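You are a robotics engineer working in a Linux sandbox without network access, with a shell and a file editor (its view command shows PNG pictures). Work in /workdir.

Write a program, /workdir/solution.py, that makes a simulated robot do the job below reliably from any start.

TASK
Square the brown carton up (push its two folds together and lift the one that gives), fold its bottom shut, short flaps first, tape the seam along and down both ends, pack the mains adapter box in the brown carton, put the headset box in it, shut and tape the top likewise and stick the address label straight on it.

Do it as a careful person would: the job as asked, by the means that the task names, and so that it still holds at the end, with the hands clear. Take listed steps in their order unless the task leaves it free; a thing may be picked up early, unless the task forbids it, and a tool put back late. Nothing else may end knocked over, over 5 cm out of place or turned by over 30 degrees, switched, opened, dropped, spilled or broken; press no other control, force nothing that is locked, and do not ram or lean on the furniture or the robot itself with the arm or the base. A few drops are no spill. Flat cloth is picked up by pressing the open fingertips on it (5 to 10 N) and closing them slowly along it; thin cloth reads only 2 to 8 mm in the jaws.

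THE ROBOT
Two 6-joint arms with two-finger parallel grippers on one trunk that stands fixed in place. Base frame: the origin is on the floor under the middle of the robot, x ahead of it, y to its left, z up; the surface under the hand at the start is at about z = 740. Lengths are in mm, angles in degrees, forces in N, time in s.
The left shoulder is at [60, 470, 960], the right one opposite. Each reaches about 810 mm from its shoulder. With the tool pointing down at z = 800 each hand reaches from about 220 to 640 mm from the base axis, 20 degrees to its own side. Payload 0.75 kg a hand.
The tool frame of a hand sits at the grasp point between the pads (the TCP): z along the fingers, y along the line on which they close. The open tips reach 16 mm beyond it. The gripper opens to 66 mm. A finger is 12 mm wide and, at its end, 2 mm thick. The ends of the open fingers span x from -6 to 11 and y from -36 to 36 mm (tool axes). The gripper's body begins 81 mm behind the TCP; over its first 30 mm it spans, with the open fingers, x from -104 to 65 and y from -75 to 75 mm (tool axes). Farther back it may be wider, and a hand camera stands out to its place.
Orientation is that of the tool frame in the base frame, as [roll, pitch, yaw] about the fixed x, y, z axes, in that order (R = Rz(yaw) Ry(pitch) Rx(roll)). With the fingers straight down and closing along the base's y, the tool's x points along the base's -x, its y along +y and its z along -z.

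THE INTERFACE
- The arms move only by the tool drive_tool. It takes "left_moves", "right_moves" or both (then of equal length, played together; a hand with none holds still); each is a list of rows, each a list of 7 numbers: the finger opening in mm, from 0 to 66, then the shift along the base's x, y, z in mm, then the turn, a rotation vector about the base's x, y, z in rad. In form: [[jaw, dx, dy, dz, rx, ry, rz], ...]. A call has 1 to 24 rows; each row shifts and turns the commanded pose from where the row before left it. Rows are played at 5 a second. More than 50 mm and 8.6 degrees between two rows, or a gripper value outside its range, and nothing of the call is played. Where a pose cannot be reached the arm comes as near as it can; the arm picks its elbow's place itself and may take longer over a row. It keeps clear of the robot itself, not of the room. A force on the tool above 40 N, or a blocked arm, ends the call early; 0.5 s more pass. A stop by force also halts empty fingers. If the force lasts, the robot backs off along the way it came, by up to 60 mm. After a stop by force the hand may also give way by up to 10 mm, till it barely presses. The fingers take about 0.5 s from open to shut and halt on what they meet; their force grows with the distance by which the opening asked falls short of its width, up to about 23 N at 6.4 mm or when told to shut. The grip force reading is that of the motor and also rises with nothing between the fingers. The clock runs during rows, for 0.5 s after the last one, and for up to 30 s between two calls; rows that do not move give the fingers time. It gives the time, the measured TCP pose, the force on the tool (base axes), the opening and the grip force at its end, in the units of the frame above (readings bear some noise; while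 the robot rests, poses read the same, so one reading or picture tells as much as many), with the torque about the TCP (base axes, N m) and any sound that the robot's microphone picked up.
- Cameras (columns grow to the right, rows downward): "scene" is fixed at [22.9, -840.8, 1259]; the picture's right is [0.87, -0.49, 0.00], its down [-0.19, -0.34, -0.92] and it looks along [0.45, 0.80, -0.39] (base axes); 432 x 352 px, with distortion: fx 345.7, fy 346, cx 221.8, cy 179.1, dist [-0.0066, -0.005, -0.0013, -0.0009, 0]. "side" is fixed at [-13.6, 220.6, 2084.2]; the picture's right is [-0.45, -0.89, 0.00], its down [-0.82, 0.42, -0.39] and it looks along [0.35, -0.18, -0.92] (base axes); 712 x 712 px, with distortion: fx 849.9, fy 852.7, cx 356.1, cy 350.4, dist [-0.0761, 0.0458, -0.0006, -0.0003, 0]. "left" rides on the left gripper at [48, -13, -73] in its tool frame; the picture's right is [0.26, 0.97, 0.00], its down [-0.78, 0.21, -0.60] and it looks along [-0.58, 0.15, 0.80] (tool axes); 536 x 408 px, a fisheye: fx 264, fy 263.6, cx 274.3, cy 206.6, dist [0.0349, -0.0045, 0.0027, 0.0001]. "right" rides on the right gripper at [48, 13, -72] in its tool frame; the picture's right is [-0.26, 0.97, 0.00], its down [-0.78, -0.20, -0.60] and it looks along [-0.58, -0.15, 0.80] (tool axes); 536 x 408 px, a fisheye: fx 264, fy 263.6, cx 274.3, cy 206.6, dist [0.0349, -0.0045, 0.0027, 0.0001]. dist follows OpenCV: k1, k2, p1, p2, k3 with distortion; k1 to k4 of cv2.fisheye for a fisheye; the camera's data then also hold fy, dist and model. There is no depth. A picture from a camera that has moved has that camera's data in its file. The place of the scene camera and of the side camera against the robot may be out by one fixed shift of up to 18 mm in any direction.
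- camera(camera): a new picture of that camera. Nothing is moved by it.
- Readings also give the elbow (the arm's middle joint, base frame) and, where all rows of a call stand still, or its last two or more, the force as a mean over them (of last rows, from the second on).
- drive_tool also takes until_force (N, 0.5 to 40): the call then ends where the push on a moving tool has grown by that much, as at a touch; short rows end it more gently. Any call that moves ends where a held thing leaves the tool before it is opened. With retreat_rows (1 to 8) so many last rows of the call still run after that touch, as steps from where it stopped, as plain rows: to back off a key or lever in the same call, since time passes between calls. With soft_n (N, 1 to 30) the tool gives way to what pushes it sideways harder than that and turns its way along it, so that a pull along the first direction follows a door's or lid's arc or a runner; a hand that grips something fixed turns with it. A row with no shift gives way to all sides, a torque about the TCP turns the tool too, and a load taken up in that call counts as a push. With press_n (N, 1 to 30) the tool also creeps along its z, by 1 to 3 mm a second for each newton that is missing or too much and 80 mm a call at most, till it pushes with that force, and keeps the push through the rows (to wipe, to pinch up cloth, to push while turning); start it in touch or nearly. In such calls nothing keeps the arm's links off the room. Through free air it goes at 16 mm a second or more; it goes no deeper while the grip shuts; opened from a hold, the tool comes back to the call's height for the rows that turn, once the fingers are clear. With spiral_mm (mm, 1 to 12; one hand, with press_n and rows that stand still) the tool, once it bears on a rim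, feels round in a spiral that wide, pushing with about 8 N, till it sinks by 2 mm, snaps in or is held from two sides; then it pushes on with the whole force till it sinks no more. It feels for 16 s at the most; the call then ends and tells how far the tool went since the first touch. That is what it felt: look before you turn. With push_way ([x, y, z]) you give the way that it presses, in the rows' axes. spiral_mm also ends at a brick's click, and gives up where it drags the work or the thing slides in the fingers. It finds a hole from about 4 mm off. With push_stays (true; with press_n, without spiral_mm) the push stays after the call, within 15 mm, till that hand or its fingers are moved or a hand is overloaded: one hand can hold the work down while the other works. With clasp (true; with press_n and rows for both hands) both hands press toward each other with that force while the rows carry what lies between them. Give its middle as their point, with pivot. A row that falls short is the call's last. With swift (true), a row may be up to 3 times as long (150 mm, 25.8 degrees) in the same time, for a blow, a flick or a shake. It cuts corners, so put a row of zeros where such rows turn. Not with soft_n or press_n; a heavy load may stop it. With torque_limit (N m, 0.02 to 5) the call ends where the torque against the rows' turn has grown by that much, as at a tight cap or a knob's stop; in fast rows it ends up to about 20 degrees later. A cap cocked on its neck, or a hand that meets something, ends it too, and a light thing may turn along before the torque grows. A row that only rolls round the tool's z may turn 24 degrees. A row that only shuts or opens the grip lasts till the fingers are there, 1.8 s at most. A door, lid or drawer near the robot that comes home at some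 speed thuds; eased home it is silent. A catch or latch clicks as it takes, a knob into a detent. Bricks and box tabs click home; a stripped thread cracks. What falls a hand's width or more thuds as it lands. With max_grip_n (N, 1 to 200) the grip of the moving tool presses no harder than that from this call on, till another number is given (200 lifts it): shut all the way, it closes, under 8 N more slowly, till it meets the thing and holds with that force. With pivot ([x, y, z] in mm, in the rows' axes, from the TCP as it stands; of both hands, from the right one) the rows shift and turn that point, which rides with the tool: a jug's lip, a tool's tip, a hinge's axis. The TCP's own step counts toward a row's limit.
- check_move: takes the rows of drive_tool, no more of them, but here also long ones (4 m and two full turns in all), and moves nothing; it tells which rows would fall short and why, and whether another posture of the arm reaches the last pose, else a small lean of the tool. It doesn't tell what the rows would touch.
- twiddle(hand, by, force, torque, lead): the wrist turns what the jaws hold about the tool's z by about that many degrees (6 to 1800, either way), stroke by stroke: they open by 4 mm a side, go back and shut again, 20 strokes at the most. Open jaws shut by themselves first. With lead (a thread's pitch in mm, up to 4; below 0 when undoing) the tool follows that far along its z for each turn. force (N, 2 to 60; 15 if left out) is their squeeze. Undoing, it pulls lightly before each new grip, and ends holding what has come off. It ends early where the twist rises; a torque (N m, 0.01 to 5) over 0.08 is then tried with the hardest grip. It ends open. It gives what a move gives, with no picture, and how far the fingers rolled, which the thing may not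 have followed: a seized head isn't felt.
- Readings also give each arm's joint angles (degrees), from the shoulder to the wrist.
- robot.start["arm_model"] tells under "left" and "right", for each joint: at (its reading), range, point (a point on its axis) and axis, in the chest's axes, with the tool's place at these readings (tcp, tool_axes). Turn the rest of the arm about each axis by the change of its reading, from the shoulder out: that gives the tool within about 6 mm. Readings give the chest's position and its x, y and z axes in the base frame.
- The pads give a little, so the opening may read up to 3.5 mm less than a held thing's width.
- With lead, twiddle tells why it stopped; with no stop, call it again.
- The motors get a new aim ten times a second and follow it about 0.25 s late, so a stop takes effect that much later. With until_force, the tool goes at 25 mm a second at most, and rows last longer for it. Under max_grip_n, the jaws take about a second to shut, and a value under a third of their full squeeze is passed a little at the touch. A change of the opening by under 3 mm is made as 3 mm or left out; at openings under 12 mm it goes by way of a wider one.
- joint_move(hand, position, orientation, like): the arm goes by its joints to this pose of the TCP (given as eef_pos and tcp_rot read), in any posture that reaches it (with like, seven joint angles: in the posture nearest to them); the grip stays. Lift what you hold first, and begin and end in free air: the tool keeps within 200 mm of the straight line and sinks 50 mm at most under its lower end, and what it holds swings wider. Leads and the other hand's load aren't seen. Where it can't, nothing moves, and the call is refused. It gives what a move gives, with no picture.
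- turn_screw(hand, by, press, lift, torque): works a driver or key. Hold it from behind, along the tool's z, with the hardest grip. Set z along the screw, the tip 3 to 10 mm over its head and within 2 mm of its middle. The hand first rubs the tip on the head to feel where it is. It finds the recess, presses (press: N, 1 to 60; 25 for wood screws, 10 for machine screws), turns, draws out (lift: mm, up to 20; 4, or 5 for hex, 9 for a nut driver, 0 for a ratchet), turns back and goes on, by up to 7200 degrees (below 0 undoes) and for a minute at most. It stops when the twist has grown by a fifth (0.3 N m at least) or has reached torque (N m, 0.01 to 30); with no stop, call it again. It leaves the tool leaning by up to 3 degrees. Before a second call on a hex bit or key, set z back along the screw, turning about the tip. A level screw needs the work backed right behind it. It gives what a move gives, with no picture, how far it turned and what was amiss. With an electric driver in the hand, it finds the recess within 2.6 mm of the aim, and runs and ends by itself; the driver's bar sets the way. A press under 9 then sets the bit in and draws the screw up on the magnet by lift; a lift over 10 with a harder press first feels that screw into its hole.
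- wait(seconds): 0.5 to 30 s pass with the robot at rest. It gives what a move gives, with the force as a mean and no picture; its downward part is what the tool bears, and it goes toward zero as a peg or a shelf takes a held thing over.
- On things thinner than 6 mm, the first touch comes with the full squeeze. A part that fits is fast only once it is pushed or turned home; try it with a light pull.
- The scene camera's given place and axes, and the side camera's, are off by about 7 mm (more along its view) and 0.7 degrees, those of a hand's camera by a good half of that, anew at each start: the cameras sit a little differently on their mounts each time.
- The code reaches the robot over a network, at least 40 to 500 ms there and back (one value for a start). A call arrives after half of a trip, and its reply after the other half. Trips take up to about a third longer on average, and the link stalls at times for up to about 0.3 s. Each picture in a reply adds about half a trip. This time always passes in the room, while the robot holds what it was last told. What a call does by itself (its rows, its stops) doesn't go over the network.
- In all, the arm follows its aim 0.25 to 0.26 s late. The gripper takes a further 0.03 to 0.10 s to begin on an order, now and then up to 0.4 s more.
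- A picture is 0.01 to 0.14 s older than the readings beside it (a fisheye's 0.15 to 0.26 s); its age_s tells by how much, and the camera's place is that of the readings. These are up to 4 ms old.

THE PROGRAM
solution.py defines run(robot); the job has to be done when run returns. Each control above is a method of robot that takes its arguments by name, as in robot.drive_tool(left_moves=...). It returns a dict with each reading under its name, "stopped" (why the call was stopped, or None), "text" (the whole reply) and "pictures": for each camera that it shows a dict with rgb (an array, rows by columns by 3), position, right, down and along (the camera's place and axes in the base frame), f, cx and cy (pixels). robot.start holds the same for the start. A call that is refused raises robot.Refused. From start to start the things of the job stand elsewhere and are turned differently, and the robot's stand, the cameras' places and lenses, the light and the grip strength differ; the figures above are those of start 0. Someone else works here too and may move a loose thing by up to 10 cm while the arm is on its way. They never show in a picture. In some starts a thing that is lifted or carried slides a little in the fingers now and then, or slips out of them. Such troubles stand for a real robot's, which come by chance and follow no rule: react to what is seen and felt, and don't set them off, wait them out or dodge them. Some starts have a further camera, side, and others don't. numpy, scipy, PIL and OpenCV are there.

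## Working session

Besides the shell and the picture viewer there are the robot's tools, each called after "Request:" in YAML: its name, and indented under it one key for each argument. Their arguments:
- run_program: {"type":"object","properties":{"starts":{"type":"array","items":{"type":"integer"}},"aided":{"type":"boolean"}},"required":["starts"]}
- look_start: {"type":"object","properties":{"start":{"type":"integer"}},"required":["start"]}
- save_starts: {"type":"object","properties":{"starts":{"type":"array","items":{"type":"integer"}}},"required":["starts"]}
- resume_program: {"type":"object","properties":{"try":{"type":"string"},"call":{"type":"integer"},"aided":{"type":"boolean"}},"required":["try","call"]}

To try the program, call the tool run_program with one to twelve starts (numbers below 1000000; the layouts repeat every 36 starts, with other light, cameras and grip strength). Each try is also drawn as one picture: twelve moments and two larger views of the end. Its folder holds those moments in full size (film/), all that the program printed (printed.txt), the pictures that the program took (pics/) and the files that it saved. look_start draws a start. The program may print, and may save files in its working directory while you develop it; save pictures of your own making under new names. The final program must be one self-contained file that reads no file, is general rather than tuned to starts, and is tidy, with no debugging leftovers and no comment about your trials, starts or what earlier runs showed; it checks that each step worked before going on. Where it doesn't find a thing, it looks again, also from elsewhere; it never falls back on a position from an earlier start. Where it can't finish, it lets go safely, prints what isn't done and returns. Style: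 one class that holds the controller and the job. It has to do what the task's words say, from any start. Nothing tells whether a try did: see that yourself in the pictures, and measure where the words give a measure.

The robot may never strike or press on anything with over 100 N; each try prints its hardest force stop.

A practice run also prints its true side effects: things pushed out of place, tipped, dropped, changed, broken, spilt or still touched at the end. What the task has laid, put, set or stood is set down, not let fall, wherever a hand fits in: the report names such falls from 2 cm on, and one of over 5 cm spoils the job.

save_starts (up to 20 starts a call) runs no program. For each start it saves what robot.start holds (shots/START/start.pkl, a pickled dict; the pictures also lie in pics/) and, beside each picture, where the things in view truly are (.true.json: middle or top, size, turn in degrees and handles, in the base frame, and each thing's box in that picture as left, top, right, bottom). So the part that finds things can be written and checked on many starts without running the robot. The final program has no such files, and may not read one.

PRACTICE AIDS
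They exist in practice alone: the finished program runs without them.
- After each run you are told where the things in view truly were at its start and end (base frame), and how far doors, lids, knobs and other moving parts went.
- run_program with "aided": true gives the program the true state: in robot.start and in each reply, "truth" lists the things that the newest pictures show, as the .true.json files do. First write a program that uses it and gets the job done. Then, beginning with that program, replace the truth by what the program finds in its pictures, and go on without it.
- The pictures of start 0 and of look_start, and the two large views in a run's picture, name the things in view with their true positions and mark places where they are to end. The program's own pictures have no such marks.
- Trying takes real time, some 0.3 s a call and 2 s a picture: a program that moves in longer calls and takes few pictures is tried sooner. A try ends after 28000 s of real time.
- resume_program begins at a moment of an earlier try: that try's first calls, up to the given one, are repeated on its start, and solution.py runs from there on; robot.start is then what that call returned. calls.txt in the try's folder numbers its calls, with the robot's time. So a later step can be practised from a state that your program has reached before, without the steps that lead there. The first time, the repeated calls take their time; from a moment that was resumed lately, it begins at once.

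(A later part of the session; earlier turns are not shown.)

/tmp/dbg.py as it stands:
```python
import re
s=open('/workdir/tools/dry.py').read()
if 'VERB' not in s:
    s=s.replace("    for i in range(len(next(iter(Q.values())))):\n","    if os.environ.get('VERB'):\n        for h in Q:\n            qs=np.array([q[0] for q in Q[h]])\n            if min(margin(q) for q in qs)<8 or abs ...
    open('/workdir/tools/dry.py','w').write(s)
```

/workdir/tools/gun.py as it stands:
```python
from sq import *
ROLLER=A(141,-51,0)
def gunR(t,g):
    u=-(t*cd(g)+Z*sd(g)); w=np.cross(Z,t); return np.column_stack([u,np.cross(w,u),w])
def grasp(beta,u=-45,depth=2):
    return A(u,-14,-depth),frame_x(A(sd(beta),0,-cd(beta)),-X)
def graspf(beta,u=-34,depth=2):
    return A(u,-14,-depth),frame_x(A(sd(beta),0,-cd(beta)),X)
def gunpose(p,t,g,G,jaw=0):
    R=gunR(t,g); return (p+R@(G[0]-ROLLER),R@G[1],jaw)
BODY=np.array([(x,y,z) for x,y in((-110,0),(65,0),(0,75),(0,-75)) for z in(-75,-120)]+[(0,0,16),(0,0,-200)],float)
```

```bash
cd /workdir; sed -n 860,1381p src/main.py
```

```text
        self.move(right=[grip(foot + 110 * Z, halfway, 0), grip(foot + 60 * Z, standing, 0)], step=20)
        self.move(right=[grip(foot - 3 * Z, standing, jaw) for jaw in (0, 0, 12, 20, 30, 45, 66)], step=8)
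        self.move(right=[grip(foot, standing, 66, 60), grip(foot + 130 * Z, standing, 66, 80)], step=20)
        self.assume(np.r_[to[:2], -97, 17], SLEEVE)

    def square_motion(self, to):
        """Take the standing sleeve by its short flaps and shear it past square, so that it stays open."""
        def pinch(hand, middle, yaw, skew, jaw, up=0, out=0):
            side, short = SIDE[hand], heading(yaw + skew)
            point = vec(*middle, SLEEVE + 43) + side * (
                110 * heading(yaw) - (55 if hand == "left" else 42) * short + out * cross(short, Z))
            return self.pose(point, frame(lean(short, 30 * (hand == "left")), -short), jaw, part=TIP + up * Z)

        now, place = (self.carton[:2], *self.carton[2:4]), to[:2]
        self.swing(*(pinch(hand, *now, 44, 90, 8) for hand in HANDS))
        self.both(pinch, [(*now, 44, 45, 8)])
        self.both(pinch, [(*now, 44, 0, 8), (*now, 20, 0, 2)] + [(*now, 0)] * 3, step=10)
        self.expect(self.trial or min(map(self.gap, HANDS)) > 0.8, "a short flap is not between the fingers")
        stages = [((now[0] + place) / 2, -90, 50), (place, -90, 90), (place + (0, 15), -95, 140), (place, -80, 100),
                  (place, to[2] - 4, 72)]
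        self.both(pinch, [(*stage, 0) for stage in stages], turn=5)
        self.both(pinch, [(*stages[-1], 40)] * 2 + [(*stages[-1], 40, 70)])
        for middle, yaw, skew in stages:
            self.assume(np.r_[middle, yaw, skew], SLEEVE)

    # ---------------------------------------------------------------- flaps

    def fold_short_flaps(self, to):
        """Pinch both short flaps, bring the carton square to its place, and push them in past level."""
        def on_flap(hand, carton, fold, jaw, tilt=0, radius=46, up=0, centred=False):
            side, short = SIDE[hand], heading(carton[2] + carton[3])
            inward = -side * cross(short, Z)
            if centred:
                fold = self.carton[6 - side]
            point = (vec(*carton[:2], self.top + up) + side * (110 * heading(carton[2]) + 8 * short)
                     + (radius * sin(fold) - 2 * cos(fold)) * inward + (radius * cos(fold) + 2 * sin(fold)) * Z)
            axes = frame(lean(inward, tilt), -short)
            return self.pose(point, axes, jaw, part=TIP - side * Y * (2 if centred else max(jaw, 4) / 2))

        now, square = self.carton, np.r_[to, 94 if self.top == SLEEVE else 90]
        self.swing(*(on_flap(hand, now, 0, 56, 0, 46, 70, True) for hand in HANDS))
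        self.both(on_flap, [(now, 0, jaw, 0, 46, 0, True) for jaw in (56, 20, 0, 0, 0)], step=15)
        self.expect(self.trial or min(map(self.gap, HANDS)) > 0.8, "a short flap is not between the fingers")
        self.both(on_flap, [(square, 0, 0)], step=15, turn=4)
        self.both(on_flap, [(square, *stage) for stage in (
            (6, 0, -3), (14, 0, -3), (22, 8, 0), (30, 16, 4), (38, 24, 10), (46, 34, 16, 48), (55, 44, 22, 50),
            (65, 50, 28, 52), (80, 50, 34, 54), (95, 50, 34, 54), (110, 50, 34, 54))], step=8)
        self.both(on_flap, [(square, 80, 50, 34, 54), (square, 55, 50, 30, 56), (square, 25, 50, 20, 100)], step=15)
        self.assume(np.r_[to[:2], to[2] + 3, 88, now[4], 56, now[6], 56], self.top)

    def on_long_flap(self, side, fold, jaw, roll, dz=0, radius=50, back=0, centred=False):
        """The left hand at the left end of the far (side 1) or near (side -1) long flap."""
        inward = -side * self.across
        point = (self.at(-84, side * 75, 3 + dz) + (radius * sin(fold) - 2 * cos(fold)) * inward
                 + (radius * cos(fold) + 2 * sin(fold)) * Z)
        axes = rot(cross(Z, inward), roll) @ frame(lean(self.along, 42 if self.top == SLEEVE else 28), -self.along)
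        return self.pose(point, axes, jaw, part=TIP + side * Y * (2 if centred else max(jaw, 4) / 2) + back * Z)

    def fold_long_flaps(self):
        """The right hand keeps the short flaps down, then the far flap, while the left folds the long ones."""
        def over_short_flaps(z, jaw, a, back=0):
            axes = rot(Z, -4) @ rot(self.along, 16) @ frame(lean(-self.along, 28), -self.across)
            return self.pose(self.at(-a, 4, z), axes, jaw, part=TIP + Y * (jaw / 2 + 1) + back * Z)

        def over_far_flap(z):
            return self.pose(self.at(25, 42, z), frame(lean(-self.along, 35), self.along), 0)

        def push(side, *stages, step=8):
            self.move([self.on_long_flap(side, *stage) for stage in stages], step=step)

        def take(side):
            fold = np.clip(self.carton[5 + side], -25, 45)
            self.swing(self.on_long_flap(side, fold, 36, max(fold, 0), 0, 50, 70, True))
            push(side, *[(fold, jaw, max(fold, 0), 0, 50, 0, True) for jaw in (36, 0, 0, 0)], step=15)
            self.expect(self.trial or self.gap("left") > 0.8, "a long flap is not between the fingers")
            return [(angle, 0, angle, -angle / 10) for angle in (14, 28, 42) if angle > min(fold, 41)]

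        home = ((52, 0, 50, -8), (62, 0, 56, -13), (70, 10, 50, -14), (78, 22, 40, -15), (86, 32, 28, -20),
                (96, 36, 16, -24), (98, 36, 12, -30))
        first = take(1)
        self.swing(right=over_short_flaps(110, 64, 52))
        self.move(right=over_short_flaps(45, 64, 60))
        self.move(right=[over_short_flaps(z, 64, a) for z, a in ((25, 56), (8, 50), (-8, 44), (-20, 32))], step=8)
        push(1, *first)
        self.move(right=[over_short_flaps(0, 50, 42, 10), over_short_flaps(5, 50, 42, 90)], step=15)
        self.move(right=over_short_flaps(30, 50, -60, 120))
        push(1, *home)
        self.swing(right=over_far_flap(110))
        self.move(right=over_far_flap(20))
        self.move(right=over_far_flap(-22), step=8)
        push(1, (80, 36, 12), (70, 36, 0, 40, 50, 70), step=30)
        push(-1, *take(-1), *home)
        push(-1, (85, 36, 12), (60, 36, 12), (40, 36, 5, 0, 60), (30, 50, 0, 0, 85, 30), step=12)
        self.hold_flaps_shut()
        self.move(right=self.shifted("right", 45 * Z))
        self.move(right=self.shifted("right", 60 * self.along - 60 * self.across + 20 * Z))

    def astride_seam(self, a, z, force=0, b=0):
        return self.pose(self.at(a, b, z), frame(lean(self.along, 45), -self.along), 66, -force * Z)

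    def hold_flaps_shut(self):
        self.move([self.astride_seam(-75, 110), self.astride_seam(-45, 60)])
        self.move([self.astride_seam(-45, 30), self.astride_seam(-45, 0, 6), self.astride_seam(-50, -4, 16)], step=8)
        self.assume(np.r_[self.carton[:3], np.full(5, 90)], self.top)

    # ---------------------------------------------------------------- tape

    @staticmethod
    def gun_grip(pitch, u=-40, depth=0):
        """The TCP in the gun's frame, and the tool's axes in it."""
        return vec(u, -16.5, -depth), frame(vec(sin(pitch), 0, -cos(pitch)), X)

    def at_gun(self, twist, jaw, up=0, tip=0, tilt=0):
        """The right hand on the handle of the gun, which is tipped up about its nose."""
        place = self.things[GUN]
        point, axes = self.gun_grip(8, -38, 5)
        gun, nose = rot(Z, place[2]), placed(NOSE, place, GUN_Z)
        point = nose + rot(gun[:, 1], tip) @ gun @ (point - NOSE) + up * Z
        return point, rot(gun[:, 1], -tilt) @ rot(Z, twist) @ gun @ axes, jaw, np.zeros(6)

    def gun_twist(self):
        def motion(twist):
            self.swing(right=self.at_gun(twist, 50, 130))
            self.move(right=[self.at_gun(twist, 0), self.at_gun(twist, 0, 0, 36, 9), self.at_gun(twist, 0, 130, 36, 9)])

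        return self.choose(range(-16, 17, 4), motion, lambda twist: abs(twist) / 6, ignore=[GUN])[0]

    def take_gun(self):
        """Grip the handle lightly and tip the gun up till its tail lies against the hand, then grip hard."""
        self.close_in(GUN, "right", lambda: self.at_gun(self.gun_twist(), 66, 130))
        twist = self.gun_twist()
        self.move(right=self.at_gun(twist, 50, 40))
        self.move(right=self.at_gun(twist, 50), step=10)
        self.move(right=[self.at_gun(twist, 0)] * 7, max_grip_n=18)
        self.expect(12 < self.gap("right") < 30, "the gun's handle is not between the fingers")
        self.move(right=[self.at_gun(twist, 0, 0, 0.8 * arc, arc ** 2 / 225) for arc in range(5, 46, 5)], step=8)
        self.move(right=[self.at_gun(twist, 0, 0, 36, 9)] * 4, max_grip_n=200)
        self.grip = self.gun_grip(51)
        self.move(right=self.shifted("right", 30 * Z), step=8)
        self.move(right=self.shifted("right", 100 * Z))

    def measure_grip(self):
        """See how the gun really lies in the fingers."""
        def grip(values):
            point, axes = self.gun_grip(*values[:3])
            return point, rot(X, values[3]) @ rot(Z, values[4]) @ axes

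        def shape(values):
            point, axes = grip(values)
            return [("blue", (part - point) @ axes) for part in GUN_PARTS]

        values, agree, share = self.fit(self.snap("right"), shape, vec(49, -44, 0, 0, 0), vec(6, 10, 5, 2, 2),
                                        (50, 36, 24, 14, 8, 5, 4), lambda view, _: self.mount["right"], 0.2)
        self.expect(agree > 15 and share > 0.5, "the gun does not lie in the hand as it should")
        self.grip = grip(values)

    def put_gun_back(self):
        twist = self.gun_twist()
        self.swing(right=self.at_gun(twist, 0, 110, 45))
        self.move(right=self.at_gun(twist, 0, 10, 45), step=15)
        self.move(right=[self.at_gun(twist, 0, 0, tip) for tip in range(40, -1, -5)], step=8)
        self.grip = None
        self.move(right=[self.at_gun(twist, jaw) for jaw in (0, 50, 50, 50)])
        self.move(right=self.at_gun(twist, 50, 160))

    def roller(self, a, z, pitch, forward=0, down=0, b=6):
        """The gun's roller at a point of the seam, pressing along it and down, the gun pitched over it."""
        nose = cos(pitch) * self.along - sin(pitch) * Z
        gun = np.array([nose, cross(nose, self.across), -self.across]).T
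        arm, force = gun @ (ROLLER - self.grip[0]), forward * self.along - down * Z
        torque = cross(arm, force) / 1000
        axes = rot(self.across, 4 * torque @ self.across) @ gun @ self.grip[1]
        return self.at(a, b, z) - arm, axes, 0, np.r_[force, torque]

    def tape_motion(self):
        """Roll up the right end, along the seam and down the left end, and tear the tape off."""
        def roll(*stages, step):
            self.move(right=[self.roller(*stage) for stage in stages], step=step)

        def beside_seam(z, force=0):
            axes = frame(lean(rot(Z, -58) @ self.along, 48), -Z) @ rot(Z, 295)
            return self.pose(self.at(-30, 53, z), axes, 0, -force * Z)

        low, pitch = (-80, 30) if self.top == SLEEVE else (-74, 33)
        roll((150, -58, 112), step=30)
        roll((122, -58, 112), (122, -58, 112, -9), step=8)
        roll((122, -2, 112, -9), (119, 12, 110, -4), (112, 20, 105), (103, 18, 100), (103, 15, 98, 0, 10), step=6)
        roll((50, 15, 85, 0, 10), step=8)
        self.move([self.astride_seam(-50, 3), self.astride_seam(-60, 20), self.astride_seam(-70, 60, 0, 30)])
        self.swing(beside_seam(50))
        self.move([beside_seam(3), beside_seam(3, 14)], step=10)
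        roll((-30, 15, 68, 0, 10), (-104, 15, 40, 0, 10, 9), step=8)
        roll((-108, 15, 33, 0, 3, 9), (-124, 13, 30, 0, 0, 9), (-126, -6, 30, 0, 0, 9), (-122, -8, 30, 9, 0, 9),
             (-122, low, pitch, 9, 0, 9), step=6)
        roll((-128, low, pitch + 1), (-150, -60, 45), (-170, -20, 60), (-185, 40, 75), step=12)
        self.move([beside_seam(3), beside_seam(28)])
        self.move(self.shifted("left", vec(60, 120, 55)))
        roll((-100, 110, 85), step=30)

    def tape(self):
        self.take_gun()
        self.swing(right=self.roller(200, 20, 85))
        self.measure_grip()
        self.tape_motion()
        self.put_gun_back()

    # ---------------------------------------------------------------- turning over and packing

    def carry_motion(self, to):
        """Take the carton by its end walls between the fingers' edges and set it down at a place."""
        def clasp(hand, place, z, out, force=0):
            inward = -SIDE[hand] * heading(place[2])
            point = vec(*place[:2], self.top - 18 + z) - (113.5 + out) * inward
            return self.pose(point, frame(lean(inward, 20), -inward), 66, force * inward, -8 * X)

        now = self.carton
        self.swing(*(clasp(hand, now, 90, 25) for hand in HANDS))
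        self.both(clasp, [(now, 0, 20)])
        self.both(clasp, [(now, 0, 0), (now, 0, 0, 5)], step=8)
        self.both(clasp, [(now, 8, 0, 5), (to, 8, 0, 5), (to, -2, 0, 5), (to, 0, 0), (to, 0, 20)], step=20, turn=4)
        self.both(clasp, [(to, 90, 30)])
        self.assume(np.r_[to[:3], now[3:]], self.top)

    def flip_motion(self):
        """Clasp the end walls between shut fingertips and roll the carton over onto its taped bottom."""
        def clasp(hand, z, roll, out, force=0, pitch=14):
            inward, up = -SIDE[hand] * self.along, rot(self.along, -roll) @ Z
            pitch *= cos(roll)
            point = vec(*self.carton[:2], z) - (113.5 + out) * inward
            return self.pose(point, frame(cos(pitch) * inward - sin(pitch) * up, cross(self.along, up)), 0, force * inward)

        self.swing(*(clasp(hand, 940, 0, 40, 0, 30) for hand in HANDS))
        self.both(clasp, [(831, 0, 20)])
        self.both(clasp, [(831, 0, 0), (831, 0, 0, 8)], step=8)
        self.both(clasp, [(861, 0, 0, 8, 10), (930, 0, 0, 8, 0)], step=12)
        self.both(clasp, [(930, roll, 0, 8, 0) for roll in range(15, 181, 15)])
        self.both(clasp, [(858, 180, 0, 8, 10)], step=20)
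        self.both(clasp, [(825, 180, 0, 8)], step=8)
        self.both(clasp, [(828, 180, 0), (828, 180, 20), (948, 180, 50, 0, 30)])
        self.assume(np.r_[self.carton[:3], 90], UPRIGHT)

    def splay_motion(self):
        """Bend both long flaps outward to make room for a hand between them."""
        def pinch(hand, fold, jaw, back=0, force=0):
            side = SIDE[hand]
            outward, toward = side * self.across, -side * self.along
            point = self.at(0, side * 77, 3) + 50 * (cos(fold) * Z + sin(fold) * outward)
            axes = rot(cross(Z, outward), 0.7 * fold) @ frame(lean(toward, 30), toward)
            return self.pose(point, axes, jaw, force * (cos(fold) * outward - sin(fold) * Z), TIP + back * Z)

        self.swing(*(pinch(hand, 0, 40, 80) for hand in HANDS))
        self.both(pinch, [(0, 40), (0, 0), (0, 0), (0, 0)], step=15)
        self.both(pinch, [(15, 0, 0, 4), (30, 0, 0, 6), (42, 0, 0, 6), (30, 0, 0, 3), (16, 0), (16, 30), (16, 30)], step=8)
        self.both(pinch, [(16, 30, 80)])
        self.assume(np.r_[self.carton[:4], -15, 0, -15, 0], UPRIGHT)

    def at_box(self, name, place, z, jaw, more=0):
        """The left hand across a box whose foot is at height z; the adapter is held by its near end."""
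        behind, tilt = (25, 15) if name == ADAPTER else (-26, 0)
        ahead = heading(place[2])
        point = vec(*place[:2], z + BOXES[name][1][2] - 2) - behind * ahead
        return point, frame(lean(ahead, tilt + more), -ahead), jaw, np.zeros(6)

    def box_place(self, name):
        """A box's place, with the one of its two headings by which the hand takes it more easily."""
        def motion(place):
            self.swing(self.at_box(name, place, TABLE + 110, 66))
            self.move([self.at_box(name, place, TABLE, 66), self.at_box(name, place, TABLE + 150, 0)])

        places = [np.r_[self.things[name][:2], wrap(self.things[name][2] + turn)] for turn in (0, 180)]
        return self.choose(places, motion, lambda place: abs(wrap(place[2] + 40)) / 60, ignore=[name], with_carton=True)[0]

    def take_box(self, name):
        self.close_in(name, "left", lambda: self.at_box(name, self.box_place(name), TABLE + 100, 66))
        place = self.box_place(name)
        self.move(self.at_box(name, place, TABLE + 30, 66))
        self.move([self.at_box(name, place, TABLE, jaw) for jaw in (66, 0, 0, 0)], step=10)
        self.expect(45 < self.gap("left") < 58, f"the {name} is not between the fingers")
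        self.move(self.at_box(name, place, TABLE + 170, 0))
        return place

    def park_motion(self, name, place):
        self.swing(self.at_box(name, place, TABLE + 130, 0))
        self.move(self.at_box(name, place, TABLE + 20, 0))
        self.move([self.at_box(name, place, TABLE, jaw) for jaw in (0, 66, 66)], step=8)
        self.move(self.at_box(name, place, TABLE + 130, 66))

    def pack_motion(self, name):
        """Lower a held box between the flaps and set it down in its half of the carton."""
        def inside(a, z, jaw, more=0):
            return self.at_box(name, np.r_[self.at(a, 0, 0)[:2], self.carton[2]], TABLE + 7 + z, jaw, more)

        entry, end = (24, 48) if name == ADAPTER else (-48, -56)
        self.swing(inside(entry - 15, 205, 0, 15))
        self.move([inside(entry, 140, 0, 4), inside(entry, 45, 0)], step=15)
        self.move([inside(end, 45, 0), inside(end, 1, 0), inside(end, 1, 66), inside(end, 1, 66)], step=8)
        self.move([inside(end, 40, 66), inside(entry, 140, 66, 4), inside(entry - 15, 190, 66, 15)], step=15)

    # ---------------------------------------------------------------- label

    @staticmethod
    def on_label(point, yaw, pitch, twist, jaw):
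        """The left hand's flat pinch on the end of a label that points along yaw."""
        axes = frame(cos(pitch) * heading(yaw) - sin(pitch) * Z, heading(yaw - 90))
        return Packer.pose(point, axes @ rot(Y, twist), jaw)

    def at_feeder(self, twist, back, up, jaw):
        place = self.things[LABEL]
        yaw = wrap(place[2], 180)
        return self.on_label(vec(*place[:2], LABEL_Z + up) - (39 + back) * heading(yaw), yaw, 15, twist, jaw)

    def pull_label(self, twist):
        self.swing(self.at_feeder(twist, 70, 60, 30))
        self.move(self.at_feeder(twist, 45, 4, 24))
        self.move([self.at_feeder(twist, 0, 0, jaw) for jaw in (24, 0, 0, 0, 0)], step=8)
        self.move(self.at_feeder(twist, 30, 10, 0), step=6)
        self.move(self.at_feeder(twist, 40, 100, 0), step=10)

    def lay_label(self, twist):
        """Touch the label's free end down, lower the rest onto the carton and press it on."""
        def held(rise, pitch, jaw=0, up=0, back=0):
            point = self.at(57 - 96 * cos(rise) - back, -30, 5 + 96 * sin(rise) + up)
            return self.on_label(point, self.carton[2], pitch, twist, jaw)

        def finger(a, z, force=0, jaw=0):
            return self.pose(self.at(a, -30, z), frame(lean(-self.along, 25), self.along), jaw, -force * Z)

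        self.swing(held(25, 10, 0, 60), finger(150, 120))
        self.move(held(25, 10, 0, 8), step=10)
        self.move([held(25, 10), held(18, 12), held(10, 17), held(3, 23)], step=6)
        self.move(right=finger(10, 40))
        self.move(right=[finger(10, 5), finger(10, 5, 8)], step=8)
        self.move([held(3, 23, 5, 2)] * 3 + [held(3, 23, 5, 2, 35)], step=6)
        self.move(held(3, 23, 5, 60, 70))
        self.move(right=[finger(10, 5), finger(10, 22)], step=10)
        for a in (45, 15, -15, -45):
            self.move(right=[finger(a, 22, 0, 50), finger(a, 5, 0, 50), finger(a, 5, 10, 50), finger(a, 5, 0, 50),
                             finger(a, 22, 0, 50)], step=12)
        self.move(right=finger(40, 110))

    # ---------------------------------------------------------------- the job

    def closing_motion(self, place):
        self.fold_short_flaps(place)
        self.fold_long_flaps()
        self.grip = self.gun_grip(49, -44)
        self.swing(right=self.roller(200, 20, 85))
        self.tape_motion()
        self.grip = None

    def make_plan(self):
        """Choose where each part of the job is done. Gives the room that it all takes."""
        flat, plan, rooms = self.carton, self.plan, []

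        def settle_on(name, options, motion, best, scale):
            plan[name], room = self.choose(options, motion, lambda option: norm((option - best) / scale), ignore=BOXES)
            rooms.append(room)

        def places(ys, yaws):
            return grid(max(self.edge + 115, 340) + np.arange(0, 130, 15), ys, yaws)

        def bottom(place):
            self.assume(np.r_[place[:2], place[2] - 4, 74], SLEEVE)
            self.closing_motion(place)

        def packing(place):
            self.assume(np.r_[plan["bottom"], np.full(5, 90)], SLEEVE)
            self.carry_motion(place)
            self.flip_motion()
            self.splay_motion()
            for name in BOXES:
                self.pack_motion(name)

        def top(option):
            self.assume(np.r_[plan["packing"], 90, -15, 0, -15, 0], UPRIGHT)
            self.closing_motion(option[:3])
            self.lay_label(option[3])

        def opening(option):
            self.assume(flat, None)
            if option[:2].any():
                self.drag_motion(flat[:2] + option[:2])
            self.push_folds()
            self.assume(np.r_[self.at(-8, 0, 0)[:2], flat[2], 27], None)
            self.stand_motion(option[2:])

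        def standing(place):
            self.assume(np.r_[flat[:2] + plan["opening"][:2], flat[2], 27], None)
            self.stand_motion(plan["opening"][2:], place)
            self.square_motion(plan["bottom"])

        works = places(range(-220, 31, 25), (-36, -40, -44, -48, -52))
        settle_on("bottom", works, bottom, vec(370, -95, -48), vec(25, 25, 3))
        settle_on("packing", places(range(-160, 81, 30), range(-106, -57, 8)), packing, vec(370, -40, -82), vec(30, 40, 8))
        settle_on("top", np.c_[works, np.zeros(len(works))], top, vec(370, -95, -48, 0), vec(25, 25, 3, 10))
        options = [option for option in grid(range(-120, 121, 40), range(-160, 281, 40), (30, 42), (20, 5, 35))
                   if flat[0] + option[0] > self.edge + 90 or not option[:2].any()]
        settle_on("opening", options, opening, vec(0, 0, 30, 20), vec(12, 12, 8, 10))
        settle_on("standing", places(range(-180, 31, 30), (0,))[:, :2], standing, plan["bottom"][:2] + (15, 30), vec(40, 40))
        return np.vstack(rooms)

    def park(self, name, room):
        """Put a box on a bare part of the table that the job does not need."""
        low = room[room[:, 2] < TABLE + 60, :2]
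        spots = [spot for spot in self.free[(self.free % 30 == 0).all(1) & (self.free[:, 1] > -100)]
                 if np.hypot(*(low - spot).T).min() > 75
                 and all(gap > 75 for other, gap in self.clearances(vec(*spot, TABLE)[None]).items() if other != name)]
        held = self.box_place(name)
        place = self.choose([np.r_[spot, yaw] for spot in spots for yaw in (-90, -45, 0, 45)],
                            lambda place: self.park_motion(name, place),
                            lambda place: norm((place - vec(380, 300, held[2])) / (60, 60, 60)), ignore=[name])[0]
        self.take_box(name)
        del self.things[name]
        self.park_motion(name, place)
        self.things[name] = place

    def clear_the_way(self):
        for name, hand in ((ADAPTER, "left"), (HEADSET, "left"), (LABEL, "left"), (GUN, "right")):
            if name not in self.things:
                self.look_for(name, hand)
        room = self.make_plan()
        for name in BOXES:
            if self.clearances(room)[name] < 12:
                self.park(name, room)

    def open_carton(self):
        shift = self.plan["opening"][:2]
        if shift.any():
            self.drag_motion(self.carton[:2] + shift)
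        self.look_at_carton(self.carton, vec(30, 30, 10, 0.5, *[0.1] * 4))
        self.push_folds()
        self.look_at_carton(np.r_[self.at(-8, 0, 0)[:2], self.carton[2], 27], vec(20, 20, 6, 10, *[1] * 4))
        self.expect(self.carton[3] > 14, "the walls have not parted")

    def stand_carton(self):
        self.swing(self.rest_pose("left"))
        self.stand_motion(self.plan["opening"][2:], self.plan["standing"])
        self.look_at_carton(self.carton, vec(25, 25, 10, 8, *[1] * 4))

    def square_carton(self):
        self.square_motion(self.plan["bottom"])
        self.look_at_carton(self.carton, vec(25, 25, 10, 10, *[2] * 4))
        self.expect(self.carton[3] > 60, "the carton does not stay open")

    def shut_short_flaps(self, place):
        self.fold_short_flaps(place)
        self.look_at_carton(self.carton, vec(20, 20, 8, 5, 4, 12, 4, 12))

    def shut_long_flaps(self):
        self.fold_long_flaps()
        self.look_at_carton(self.carton, vec(15, 15, 6, 2, 10, 0.1, 10, 0.1), ["right"])

    def tape_tint(self, views, points, aside):
        """How much more orange the carton is at each of some points than to both sides of it."""
        tints = []
        for view in views:
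            orange = cv2.blur(view["hue"][0] - view["hue"][1], (3, 3))
            card = np.where(self.colour(view, "card") > 0.5, orange, np.nan).astype(np.float32)
            pixels = np.array([self.project(points + shift, self.eye(view)) for shift in (0, aside, -aside)])
            seen = cv2.remap(card, pixels.astype(np.float32), None, cv2.INTER_NEAREST, borderValue=np.nan)
            tints.append(seen[0] - np.fmin(seen[1], seen[2]))
        return np.fmax.reduce(tints)

    def inspect_tape(self):
        """Look at both ends. Gives the tape's tint along the seam and down the left and right end."""
        self.swing(*(self.viewpoint(hand, self.at(80 * SIDE[hand], 0, -15), self.carton[2] + turn, 50, 330)
                     for hand, turn in zip(HANDS, (0, 150))))
        views = self.snap(*HANDS)
        carton, agree, share = self.fit(views, self.carton_shape, self.carton, vec(15, 15, 6, 2, 2, 0.1, 2, 0.1))
        self.expect(agree > 80 and share > 0.7, "the taped carton does not look as it should")
        self.assume(carton, self.top)
        seam = self.tape_tint(views, np.array([self.at(a, 0, 5) for a in range(-100, 101, 10)]), 45 * self.across)
        return [seam] + [self.tape_tint([view], np.array([self.at(side * 113.5, 0, -z) for z in range(5, 86, 5)]),
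                                        45 * self.across) for view, side in zip(views, (-1, 1))]

    def tape_seam(self):
        self.tape()
        self.inspect_tape()

    def turn_over(self):
        self.carry_motion(self.plan["packing"])
        self.look_at_carton(self.carton, vec(15, 15, 6, 2, 2, 0.1, 2, 0.1))
        self.flip_motion()
        self.look_at_carton(self.carton, vec(25, 25, 8, 2, *[2] * 4))

    def open_mouth(self):
        self.splay_motion()
        self.look_at_carton(self.carton, vec(15, 15, 6, 2, 10, 2, 10, 2))

    def pack(self, name):
        self.swing(right=self.rest_pose("right"))
        self.take_box(name)
        del self.things[name]
        self.pack_motion(name)
        self.find(name, self.snap("left"), np.r_[self.at(48 if name == ADAPTER else -56, 0, 0)[:2], self.carton[2]], TABLE + 7)
        self.look_at_carton(self.carton, vec(10, 10, 4, 1, 5, 2, 5, 2))

    def stick_label(self):
        self.swing(right=self.rest_pose("right"))
        self.close_in(LABEL, "left", lambda: self.at_feeder(0, 70, 60, 66))
        self.pull_label(0)
        self.lay_label(0)
        views = self.look_at_carton(self.carton, vec(10, 10, 4, 1, 1, 0.1, 1, 0.1))
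        self.find(LABEL, views, np.r_[self.at(0, -30, 0)[:2], self.carton[2]], TABLE + UPRIGHT + 5 - LABEL_Z)

    def steps(self):
        return [("look over the table", self.survey),
                ("make room", self.clear_the_way),
                ("open the carton", self.open_carton),
                ("stand it up", self.stand_carton),
                ("square it", self.square_carton),
                ("fold the short bottom flaps", lambda: self.shut_short_flaps(self.plan["bottom"])),
                ("fold the long bottom flaps", self.shut_long_flaps),
                ("tape the bottom", self.tape_seam),
                ("turn the carton over", self.turn_over),
                ("spread its top flaps", self.open_mouth),
                (f"pack the {ADAPTER}", lambda: self.pack(ADAPTER)),
                (f"pack the {HEADSET}", lambda: self.pack(HEADSET)),
                ("fold the short top flaps", lambda: self.shut_short_flaps(self.plan["top"][:3])),
                ("fold the long top flaps", self.shut_long_flaps),
                ("tape the top", self.tape_seam),
                ("stick the label on", self.stick_label)]
```

```bash
cd /workdir; cat tools/dbg.py; cat solution.py; cat tools/sh.py; for s in 0 12 31; do echo == $s; cat runs/080_start$s/log.txt | cut -c1-220; done
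```

```text
"""dev subclass: logs pictures+truth, checkpoints, watchdog"""
import sys,os,pickle,time,glob,threading,traceback; sys.path.insert(0,'/workdir/src')
import main; from main import *
np.set_printoptions(precision=1,suppress=True,linewidth=200)
def watchdog(limit):
    def end(): print('WATCHDOG'); sys.stdout.flush(); os._exit(3)
    t=threading.Timer(limit,end); t.daemon=True; t.start()
class Spy:
    def __init__(s,robot,owner): s._r=robot; s._o=owner; s.start=robot.start; s.Refused=robot.Refused
    def __getattr__(s,n):
        def call(**k):
            r=getattr(s._r,n)(**k); s._o.calls+=1
            for t in r.get('truth') or []: s._o.T[t['name'].replace('brown carton ','').replace('brown ','')]=dict(t,t=r.get('time_s',s._o.reading['time_s']))
            return r
        return call
class Dbg(Packer):
    def __init__(s,robot,limit=900,load=None):
        watchdog(limit); s.T={}; s.calls=0; s.n=0; s.log=open('log.txt','w',buffering=1)
        if load is None: pickle.dump(robot.start,open('start.pkl','wb')); super().__init__(Spy(robot,s))
        else: s.restore(robot,load)
    def restore(s,robot,load):
        s.__dict__.update(pickle.load(open(glob.glob('/workdir/runs/%s/ck_%s.pkl'%load)[0],'rb'))); s.robot=Spy(robot,s); s.reading=robot.start
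    def ck(s,name):
        pickle.dump({k:v for k,v in s.__dict__.items() if k not in('robot','reading','log','trace','pics')},open('ck_%s.pkl'%name,'wb')); s.say('ck',name,'call',s.calls)
    def say(s,*a): print('%4.0f'%s.reading['time_s'],*a,file=s.log)
    def develop(s,hand,rgb,read):
        v=super().develop(hand,rgb,read); s.n+=1; v['n']=s.n
        pickle.dump(dict(hand=hand,rgb=cv2.imencode('.png',np.ascontiguousarray(rgb))[1],read=read,T=dict(s.T),t=s.reading['time_s'],by=[f.name for f in traceback.extract_stack() if f.filename.endswith('main.py')],
            state={k:getattr(s,k) for k in('offset','mount','tint','top','carton','things','grip')}),open('v%03d.pkl'%s.n,'wb'))
        return v
    # ---- truth logging
    G=(np.eye(2),np.zeros(2),0.)
    def mine(s,p): R,t,dy=s.G; return np.r_[R@vec(*p[:2])+t,p[2]+dy]
    def true_carton(s):
        T=s.T; c=(vec(*T['carton']['centre'])+vec(*T['back wall']['centre']))/2
        return s.mine(np.r_[c[:2],T['carton']['yaw']]),c[2]
    def flaps(s): return ' '.join('%s%.0f'%(''.join(w[0] for w in k.split()[:2]),v['now']) for k,v in sorted(s.T.items(),key=lambda kv:kv[0].split()[1:]+[kv[0]]) if 'now' in v and ('flap' in k or k=='left wall') and abs(v['now'])>2.5)
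    def shot(s,tag,cams=('scene',)):
        if s.trial is not None: return
        for c in cams:
            if c in s.robot.start['pictures'] or c=='scene': cv2.imwrite('s%03d_%s_%s.jpg'%(s.calls,tag,c),s.robot.camera(camera=c)['pictures'][c]['rgb'][...,::-1])
        try: c,z=s.true_carton(); s.say(' .',tag,c,'z%.0f'%z,'tilt',s.T['carton']['tilt'],s.flaps(),s.heard[-60:]); s.heard=''
        except KeyError: s.say(' .',tag)
    def calibrate(s,views):
        super().calibrate(views)
        if 'back wall' in s.T:
            c=s.true_carton()[0]; dy=wrap(s.carton[2]-c[2],180); R=rot(Z,dy)[:2,:2]; s.G=(R,s.carton[:2]-R@c[:2],dy); s.say('calib',s.offset,'gauge',s.G[1],'%.1f'%dy)
    def look_at_carton(s,*a,**k):
        try: return super().look_at_carton(*a,**k)
        finally:
            try: c,z=s.true_carton(); e=s.carton[:3]-c; e[2]=wrap(e[2],180); s.say('look',s.carton.round(),'err',e,'z%.0f'%z,s.flaps(),'fit',s.lastfit)
            except KeyError: s.say('look',s.carton.round(),'fit',s.lastfit)
    def fit(s,*a,**k): r=super().fit(*a,**k); s.lastfit=(r[1],round(r[2],2)); return r
    def find(s,name,*a,**k):
        p=super().find(name,*a,**k); t=s.T.get('blue tape gun' if name==GUN else name)
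        e=None if p is None or t is None else p-s.mine(vec(*t['centre'][:2],t['yaw']+90*(name==LABEL)))
        if e is not None: e[2]=wrap(e[2],180)
        s.say('find',name,p,'err',e,s.lastfit); return p
    def inspect_tape(s):
        r=super().inspect_tape(); s.say('tape',*[''.join('?' if x!=x else str(int(np.clip(x*20+.5,0,9))) for x in a) for a in r],s.flaps(),s.lastfit); return r
    def make_plan(s): t=time.process_time(); r=super().make_plan(); s.say('plan',s.plan,'edge',s.edge,'cpu %.0f'%(time.process_time()-t)); return r
    def measure_grip(s):
        try: super().measure_grip()
        finally:
            p,R=s.grip; s.say('grip',p,'beta %.1f'%math.degrees(math.asin(R[0,2])),'y',R[:,1].round(2).tolist(),s.lastfit)
    trace=(); pics=('scene',)
    def play(s,paths,**k):
        try: super().play(paths,**k)
        finally:
            st=[f for f in traceback.extract_stack() if f.filename.endswith('main.py')]; w=[f for f in st if f.name in s.trace]
            if w:
                loc=lambda v:np.array([v@s.along,v@s.across,v[2]]).round().astype(int)
                def one(h):
                    p,R=s.tool(h); return '%s tip%s lag%s F%s g%.1f'%(h[0],loc(s.fingertip(h)-s.at(0,0,0)),loc(p+R@TIP-s.fingertip(h)),loc(vec(*s.reading[h+'_ft_force'])),s.gap(h))
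                s.say('  L%d'%w[-1].lineno,' | '.join(map(one,paths)))
                if s.pics: s.shot('L%d'%w[-1].lineno,s.pics)
    def go(s,first=0,last=99):
        for i,(name,step) in list(enumerate(s.steps()))[first:last+1]:
            try: step()
            except Exception as e:
                s.say('FAIL',i,name,repr(e),[(f.name,f.lineno) for f in traceback.extract_tb(e.__traceback__) if f.filename.endswith('main.py')]); print('FAIL',i,name,repr(e)[:200]); s.shot('fail',('scene','side')); return
            s.ck(str(i))
        print('done cpu %.0f'%time.process_time())
def hook(name):
    def f(s,*a,**k):
        r=getattr(Packer,name)(s,*a,**k); s.shot(name); return r
    setattr(Dbg,name,f)
for name in'drag_motion push_folds stand_motion hold_flaps_shut take_gun tape_motion take_box pull_label'.split(): hook(name)
import sys; sys.path.insert(0,'/workdir/tools')
from dbg import *
def run(robot):
    Dbg(robot,1500).go()
"""sh.py RUN pattern cols width : sheet of dev snapshots"""
import sys,glob,cv2,numpy as np,os
fs=sorted(f for p in sys.argv[2].split(',') for f in glob.glob('/workdir/runs/%s/%s'%(sys.argv[1],p))); c,W=int(sys.argv[3]),int(sys.argv[4]); ims=[]
crop=[float(x)/100 for x in sys.argv[5].split(',')] if len(sys.argv)>5 else (0,0,1,1)
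for f in fs:
    im=cv2.imread(f); h,w=im.shape[:2]; im=im[int(crop[1]*h):int(crop[3]*h),int(crop[0]*w):int(crop[2]*w)]; im=cv2.resize(im,(W,W*im.shape[0]//im.shape[1]),interpolation=cv2.INTER_AREA if im.shape[1]>W else cv2.INTER_CUBIC)
    cv2.putText(im,f.split('/')[3].split('start')[1]+' '+os.path.basename(f)[:-4],(3,14),0,.5,(0,0,255),1); ims.append(im)
H=max(i.shape[0] for i in ims); ims=[np.vstack([i,np.zeros((H-i.shape[0],W,3),np.uint8)]) for i in ims]; ims+=[ims[0]*0]*(-len(ims)%c)
cv2.imwrite('/workdir/view/a.png',np.vstack([np.hstack(ims[i:i+c]) for i in range(0,len(ims),c)]))
== 0
  28 calib {'left': array([-1.2, -0.2, -0.1,  2.6,  1.2,  3.2]), 'right': array([-1.7, -0.1,  0.1,  4.1,  0.1, -2.9])} gauge [-0.8 -1.5] 0.2
  28 find mains adapter box [307.4 114.2 -89. ] err [ 0.6 -0.4 -0.2] (68, 0.62)
  28 find headset box [403.  240.5 -27.4] err [ 0.6  0.6 -0.6] (116, 0.94)
  28 find address label [581.1 138.8  13.9] err [-0.6 -1.6 -0.3] (289, 0.85)
  28 find tape gun [ 515.6 -509.8   -0.3] err [-1.2 -0.1  0.5] (332, 0.96)
  28 ck 0 call 25
  28 plan {'bottom': array([355., -95., -48.]), 'packing': array([355., -70., -90.]), 'top': array([370., -95., -48.,   0.]), 'opening': array([-80.,   0.,  30.,  20.]), 'standing': array([ 370., -120.])} edge 240.0 cpu 
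  40 find mains adapter box None err None (23, 0.33)
  44 find mains adapter box [305.5 113.3 -90.3] err [-1.4 -1.2 -1.5] (27, 0.93)
  51  . take_box [ 474.2 -136.4  -87.8] z746 tilt 0  
  58 ck 1 call 39
  68  . drag_motion [ 410.2 -138.1  -87.8] z746 tilt 0  
  72 look [ 411. -138.  -88.    2.    0.    0.    0.    0.] err [0.6 0.2 0.1] z746  fit (275, 0.98)
  93  . push_folds [ 409.7 -156.6  -85.8] z746 tilt 0  
  97 look [ 410. -156.  -86.    2.    0.    0.    0.    0.] err [ 0.4  0.7 -0.5] z746  fit (278, 0.99)
  97 FAIL 2 open the carton RuntimeError('the walls have not parted') [('open_carton', 1292), ('expect', 327)]
  97  . fail [ 409.7 -156.6  -85.8] z746 tilt 0  
== 12
  30 calib {'left': array([ 1.9,  0. ,  0.2, -3. , -1.8, -3.6]), 'right': array([-1.7,  0.1, -0.1,  1.8,  3.8,  0.1])} gauge [-2.8  2.4] -0.9
  30 find mains adapter box [390.   10.4  45. ] err [-0.4 -0.6 -0.1] (107, 0.72)
  30 find headset box [401.8 138.5  -1.3] err [ 1.4  1.7 -1.4] (97, 0.94)
  30 find address label [528.1 104.9  -6.9] err [1.2 0.1 0.1] (208, 0.76)
  30 find tape gun [ 442.6 -647.8   -6.8] err [-1.   0.2  0.1] (299, 0.9)
  30 ck 0 call 25
  30 plan {'bottom': array([360., -95., -48.]), 'packing': array([375., -40., -90.]), 'top': array([375., -95., -48.,   0.]), 'opening': array([-80.,  40.,  30.,  20.]), 'standing': array([375., -90.])} edge 230.0 cpu 9
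  47 find mains adapter box [390.2  13.9  44.5] err [-0.2  2.9 -0.6] (64, 1.0)
  54  . take_box [ 450.  -318.1  -99.9] z746 tilt 0  
  63 ck 1 call 36
  73  . drag_motion [ 384.6 -281.  -100.9] z746 tilt 0  
  78 look [ 384. -281. -101.    2.    0.    0.    0.    0.] err [-0.3 -0.1 -0.2] z746  fit (271, 0.99)
  95 FAIL 2 open the carton RuntimeError('a move was cut short (stopped in row 2 (left hand): the arm was blocked; the commanded pose is now the measured one)') [('open_carton', 1290), ('push_folds', 820), ('move', 283),
  95  . fail [ 388.1 -280.   -99.9] z782 tilt 11  
== 31
  28 calib {'left': array([ 0.4,  0.2,  0.1, -2.7,  1.4, -2.6]), 'right': array([ 1.2,  0. ,  0. , -1.5, -1.4,  0.9])} gauge [-0.8  1.4] 0.3
  28 find mains adapter box [411.4 170.4 -77.8] err [-0.8  0.5 -0.1] (148, 0.95)
  28 find headset box [561.  156.9  62.4] err [-0.3  1.1  1. ] (177, 0.83)
  28 find address label [685.1 253.2  14. ] err [-2.6  0.5  0.7] (36, 0.19)
  28 find tape gun [ 543.2 -447.8   32.3] err [2.3 0.4 1. ] (77, 0.23)
  28 ck 0 call 25
  28 plan {'bottom': array([455., -95., -52.]), 'packing': array([ 455.,  -10., -106.]), 'top': array([455., -95., -52.,   0.]), 'opening': array([ 0.,  0., 30., 20.]), 'standing': array([470., -60.])} edge 340.0 cpu 6
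  40 find mains adapter box None err None (30, 0.51)
  44 find mains adapter box [413.5 169.  -76.2] err [ 1.4 -1.   1.4] (35, 1.0)
  51  . take_box [ 479.  -128.2  -82.7] z746 tilt 0  
  65 find headset box [561.  155.9  61.9] err [-0.3  0.   0.6] (64, 1.0)
  71  . take_box [ 479.  -128.2  -82.7] z746 tilt 0  
  78 ck 1 call 50
  84 look [ 479. -129.  -83.    2.    0.    0.    0.    0.] err [-0.2 -0.6  0.1] z746  fit (283, 0.97)
 101 FAIL 2 open the carton RuntimeError('a move was cut short (stopped in row 2 (right hand): the arm was blocked; the commanded pose is now the measured one)') [('open_carton', 1290), ('push_folds', 820), ('move', 283)
 101  . fail [ 485.  -131.6  -82.7] z748 tilt 0 lw3 
```

```bash
cd /workdir; for r in runs/07[5-8]_start*; do echo == $r; grep -A40 "ck 1 " $r/log.txt 2>/dev/null | cut -c1-170 | head -34; done 2>/dev/null | head -90; sed -n 1,30p tools/sq.py | cut -c1-220; ls -la --time-style=full-iso runs/080_start17 | sed -n '1,4p' ; ls -lt --time-style=full-iso runs/080_start17 | sed -n '2,3p'; ls -ltr --time-style=full-iso runs/080_start17 | sed -n '2,3p'; tail -3 runs/080_start17/log.txt | cut -c1-200
```

```text
== runs/075_start17
  65 ck 1 call 36
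  74  . drag_motion [332.1 -76.1 -91. ] z746 tilt 0  
  80 look [330. -75. -91.   2.   0.   0.   0.   0.] err [-1.6  0.6  0.3] z746  fit (271, 0.99)
 104 FAIL 2 open the carton RuntimeError('a move was cut short (stopped in row 19 (right hand): the force on the tool passed its limit at 41 N (the readings are from afte
 104  . fail [343.9 -59.8 -90. ] z746 tilt 0  
== runs/075_start24
  58 ck 1 call 36
  67  . drag_motion [ 339.6 -121.2  -89.5] z746 tilt 0  
  72 look [ 338. -121.  -90.    2.    0.    0.    0.    0.] err [-1.5  0.3 -0.4] z746  fit (273, 0.98)
  94 FAIL 2 open the carton RuntimeError('a move was cut short (stopped in row 19 (right hand): the force on the tool passed its limit at 42 N (the readings are from afte
  94  . fail [ 351.  -104.1  -88.5] z746 tilt 0  
== runs/076_start17
== runs/077_start17
== runs/078_start17
from dev import *
def runno(): return int(os.path.basename(os.getcwd()).split('_')[0])
def hand(e,tilt,mode='o'):
    z=np.sin(np.radians(tilt))*e-np.cos(np.radians(tilt))*Z
    R=frame_x(z,-e); P=np.array([(11,0,16),(-1,0,16),(-6,0,3)])@R.T
    return R,(66 if mode=='o' else 0),e*(P@e).max()+Z*P[:,2].min()
class Sq:
    def __init__(s,d,lt=15,rt=25):
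        s.d=d; c=d.T['carton']; s.e=e=rot(Z,c['yaw'])@X; s.n=rot(Z,90)@e; s.c=A(*c['centre'][:2],740); s.L=s.c-112*e; s.F=s.c+262*e
        s.RL,_,s.ol=hand(e,lt); s.RR,_,s.orr=hand(-e,rt)
    def pl(s,a,z): return (s.L+s.e*a+Z*z-s.ol,s.RL,66)
    def pr(s,a,z): return (s.F-s.e*a+Z*z-s.orr,s.RR,66)
    def arc(s,th,inn=0,dn=0):
        t=np.radians(th); return s.pr(152-152*np.cos(t)+inn,152*np.sin(t)-dn)
    def pop(s):
        d=s.d; pl,pr=s.pl,s.pr
        d.go(left=pl(-12,60),right=pr(-12,60),step=40,turn=8); d.go(left=pl(-12,8),right=pr(-12,8),step=15)
        s.zl=zl=pl(0,8)[0][2]-d.pose('left')[0][2]+1; zr=pr(0,8)[0][2]-d.pose('right')[0][2]+1
        d.go(left=pl(-12,zl),right=pr(-12,zr)); d.go(left=pl(14,zl),right=pr(14,zr),step=5)
        d.go(right=pr(20,45),step=8)
        for a in range(26,62,6):
            if d.T['left wall']['now']>8: break
            if d.go(left=pl(8+a/2,zl),right=pr(a,45),step=6): break
        d.go(left=[pl(12,zl)]*4,right=[s.arc(t,14) for t in(30,40,50,60)],step=12)
    def setl(q,t):
        q.RL=frame_x(np.sin(np.radians(t))*q.e-np.cos(np.radians(t))*Z,-q.n); P=np.array([(5,2,16),(5,-2,16)])@q.RL.T; q.ol=q.e*(P@q.e).max()+Z*P[:,2].min()
        q.pl=lambda a,z:(q.L+q.e*a+Z*z-q.ol,q.RL,0)
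    def edge(q,th,tilt,inn=0,dn=0):
        t=np.radians(th); R=hand(-q.e,tilt)[0]; F=q.c+q.e*(107+146*np.cos(t)+3)+Z*(3.5+146*np.sin(t)+3)
        return (F-q.e*inn-Z*dn-R@A(-12,0,-12),R,66)
total 54816
drwxr-xr-x  4 agent agent    4096 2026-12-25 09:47:05.634346694 +0000 .
drwxr-xr-x 90 agent agent    4096 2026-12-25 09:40:33.034332344 +0000 ..
-rw-r--r--  1 agent agent    4080 1970-01-01 00:00:00.000000000 +0000 calls.txt
drwxr-xr-x 2 agent agent    4096 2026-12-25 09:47:05.618346693 +0000 film
-rw-r--r-- 1 agent agent    2815 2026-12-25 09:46:42.092606569 +0000 log.txt
-rw-r--r-- 1 agent agent 1120709 1970-01-01 00:00:00.000000000 +0000 film.png
-rw-r--r-- 1 agent agent    4080 1970-01-01 00:00:00.000000000 +0000 calls.txt
 442 ck 8 call 193
 451 FAIL 9 spread its top flaps RuntimeError('the left wrist would whirl round') [('open_mouth', 1346), ('splay_motion', 1112), ('both', 287), ('move', 280), ('expect', 327)]
 451  . fail [349.8  -8.8 -89. ] z792 tilt 90 bb90 fb90 lb90 rb90 lw92 
```

```bash
cd /workdir; cat runs/077_start17/log.txt | cut -c1-170 | head -50; grep -n -i "def pop\|def open\|def push" -A16 tools/job.py | cut -c1-230 | head -50
```

```text
  74  . drag_motion [348.5 -78.9 -91. ] z746 tilt 0  
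  80 look [332. -76. -90.   2.   0.   0.   0.   0.] err [-0.7  0.4 -0.3] z746  fit (270, 0.98)
  84   L812 l tip[-204    1  110] lag[ 2 -1  0] F[2 0 3] g0.0 | r tip[209   0 113] lag[-1  0  0] F[ 1 -6  1] g65.9
  84  . L812 [332.6 -76.6 -90. ] z746 tilt 0  
  86   L813 l tip[-204    1   14] lag[ 2 -1  0] F[-3 -3  4] g0.0 | r tip[209   0  17] lag[-1  0  1] F[-2  1  3] g65.9
  86  . L813 [332.6 -76.6 -90. ] z746 tilt 0  
  89   L814 l tip[-187    3    2] lag[-1 -3 -3] F[-13  -5   6] g0.0 | r tip[192   2   4] lag[ 3 -2 -1] F[10 -1  1] g65.9
  89  . L814 [333.6 -75.6 -90. ] z746 tilt 0  
  93   L817 l tip[-186    3    2] lag[-2 -3 -3] F[-12  -5   2] g0.0 | r tip[186   3  70] lag[ 3 -3 -2] F[ 7 -1 -4] g65.9
  93  . L817 [333.6 -73.1 -90. ] z780 tilt 10  
  94   L817 l tip[-186    3    2] lag[-2 -3 -4] F[-15  -2   4] g0.0 | r tip[186   4  72] lag[ 3 -4 -3] F[10  3 -2] g65.9
  94  . L817 [335.1 -72.6 -90. ] z780 tilt 11  
  96   L817 l tip[-186    3    1] lag[-2 -3 -4] F[-18  -2   0] g0.0 | r tip[186   5  73] lag[ 3 -5 -4] F[15 -1  0] g65.9
  96  . L817 [336.1 -73.2 -90. ] z780 tilt 11  
  98   L817 l tip[-185    5    2] lag[-3 -5 -5] F[-21  -6   2] g0.0 | r tip[186   7  74] lag[ 4 -7 -5] F[17  3  1] g65.9
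  98  . L817 [336.6 -73.2 -90. ] z781 tilt 11  
 100   L817 l tip[-186    5    2] lag[-2 -5 -5] F[-25  -6   0] g0.0 | r tip[186   8  74] lag[ 4 -8 -6] F[18  1  1] g65.9
 100  . L817 [337.2 -72.2 -90. ] z784 tilt 1 lw32 
 102   L817 l tip[-179    7    6] lag[-9 -7 -9] F[-19   0   1] g0.0 | r tip[178   8  78] lag[ 11  -8 -10] F[21 -5  3] g65.9
 102  . L817 [338.2 -72.2 -90. ] z786 tilt 1 lw33 
 109   L823 l tip[-189    3    2] lag[ 1 -3 -2] F[ 2  5 -4] g0.0 | r tip[141   0 110] lag[0 0 0] F[-5  5 -2] g65.9
 109  . L823 [333.1 -47.6 -90. ] z802 tilt 0 lw51 
 112   L827 l tip[-204   -1   15] lag[0 1 0] F[ 3  4 -6] g0.0 | r tip[193   1  83] lag[ 0 -1  1] F[-5  6 -1] g65.9
 112  . L827 [331.8 -66.1 -90. ] z774 tilt 0 lw24 
 115   L828 l tip[-216    0  130] lag[-2  0  0] F[ 0 -1 -4] g0.0 | r tip[208   1 198] lag[-1 -1  1] F[-2 -1 -4] g65.9
 115  . L828 [331.8 -66.1 -90. ] z774 tilt 0 lw24 
 115  . push_folds [331.8 -66.1 -90. ] z774 tilt 0 lw24 
 120 look [331. -65. -90.  24.  -0.  -0.  -0.   0.] err [-0.5  0.7 -0.2] z774 lw24 fit (205, 0.95)
 120 ck 2 call 75
 127   L846 r tip[209 -24 152] lag[0 0 0] F[-1  1  3] g65.9
 127  . L846 [331.8 -66.1 -90. ] z774 tilt 0 lw24 
 130   L847 r tip[148 -20  48] lag[0 2 0] F[ 2 -3  4] g65.9
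 130  . L847 [331.8 -66.1 -90. ] z774 tilt 0 lw24 
 134   L848 r tip[141 -20 116] lag[0 1 0] F[-2  4 -5] g7.4
 134  . L848 [330.8 -63.1 -90. ] z806 tilt 19  
 136   L853 r tip[140 -19 202] lag[-1  0  2] F[-2  5 -5] g7.4
 136  . L853 [331.  -53.1 -90. ] z930 tilt 5  
 140   L857 r tip[ 90   8 202] lag[-1  1  2] F[ 2 -5  1] g7.4
 140  . L857 [335.9   1.8 -90. ] z918 tilt 90  
 145   L858 r tip[ 89  12 141] lag[ 0 -3  0] F[ 0 -2  3] g65.9
 145  . L858 [338.4   2.8 -94. ] z866 tilt 90 lw15 
 149   L859 r tip[169   9 280] lag[0 0 1] F[-2 -1 -5] g65.9
 149  . L859 [338.4   2.8 -94. ] z866 tilt 90 lw15 
 149  . stand_motion [338.4   2.8 -94. ] z866 tilt 90 lw15 
 158 look [340.   3. -93.  15.   0.   0.   0.  -0.] err [ 1.8 -0.3  0.7] z866 lw15 fit (181, 0.95)
 158 ck 3 call 96
 165   L871 l tip[-102   11  122] lag[-1  0 -1] F[-5 -7 -3] g44.1 | r tip[ 71 -19 133] lag[1 0 0] F[10 -6 -6] g44.1
 165  . L871 [338.4   2.8 -94. ] z866 tilt 90 lw15 
 166   L872 l tip[-81  15  81] lag[0 1 1] F[1 1 3] g44.1 | r tip[ 70 -19  87] lag[1 0 1] F[-12   7   3] g44.1
 166  . L872 [338.4   2.8 -94. ] z866 tilt 90 lw15 
```

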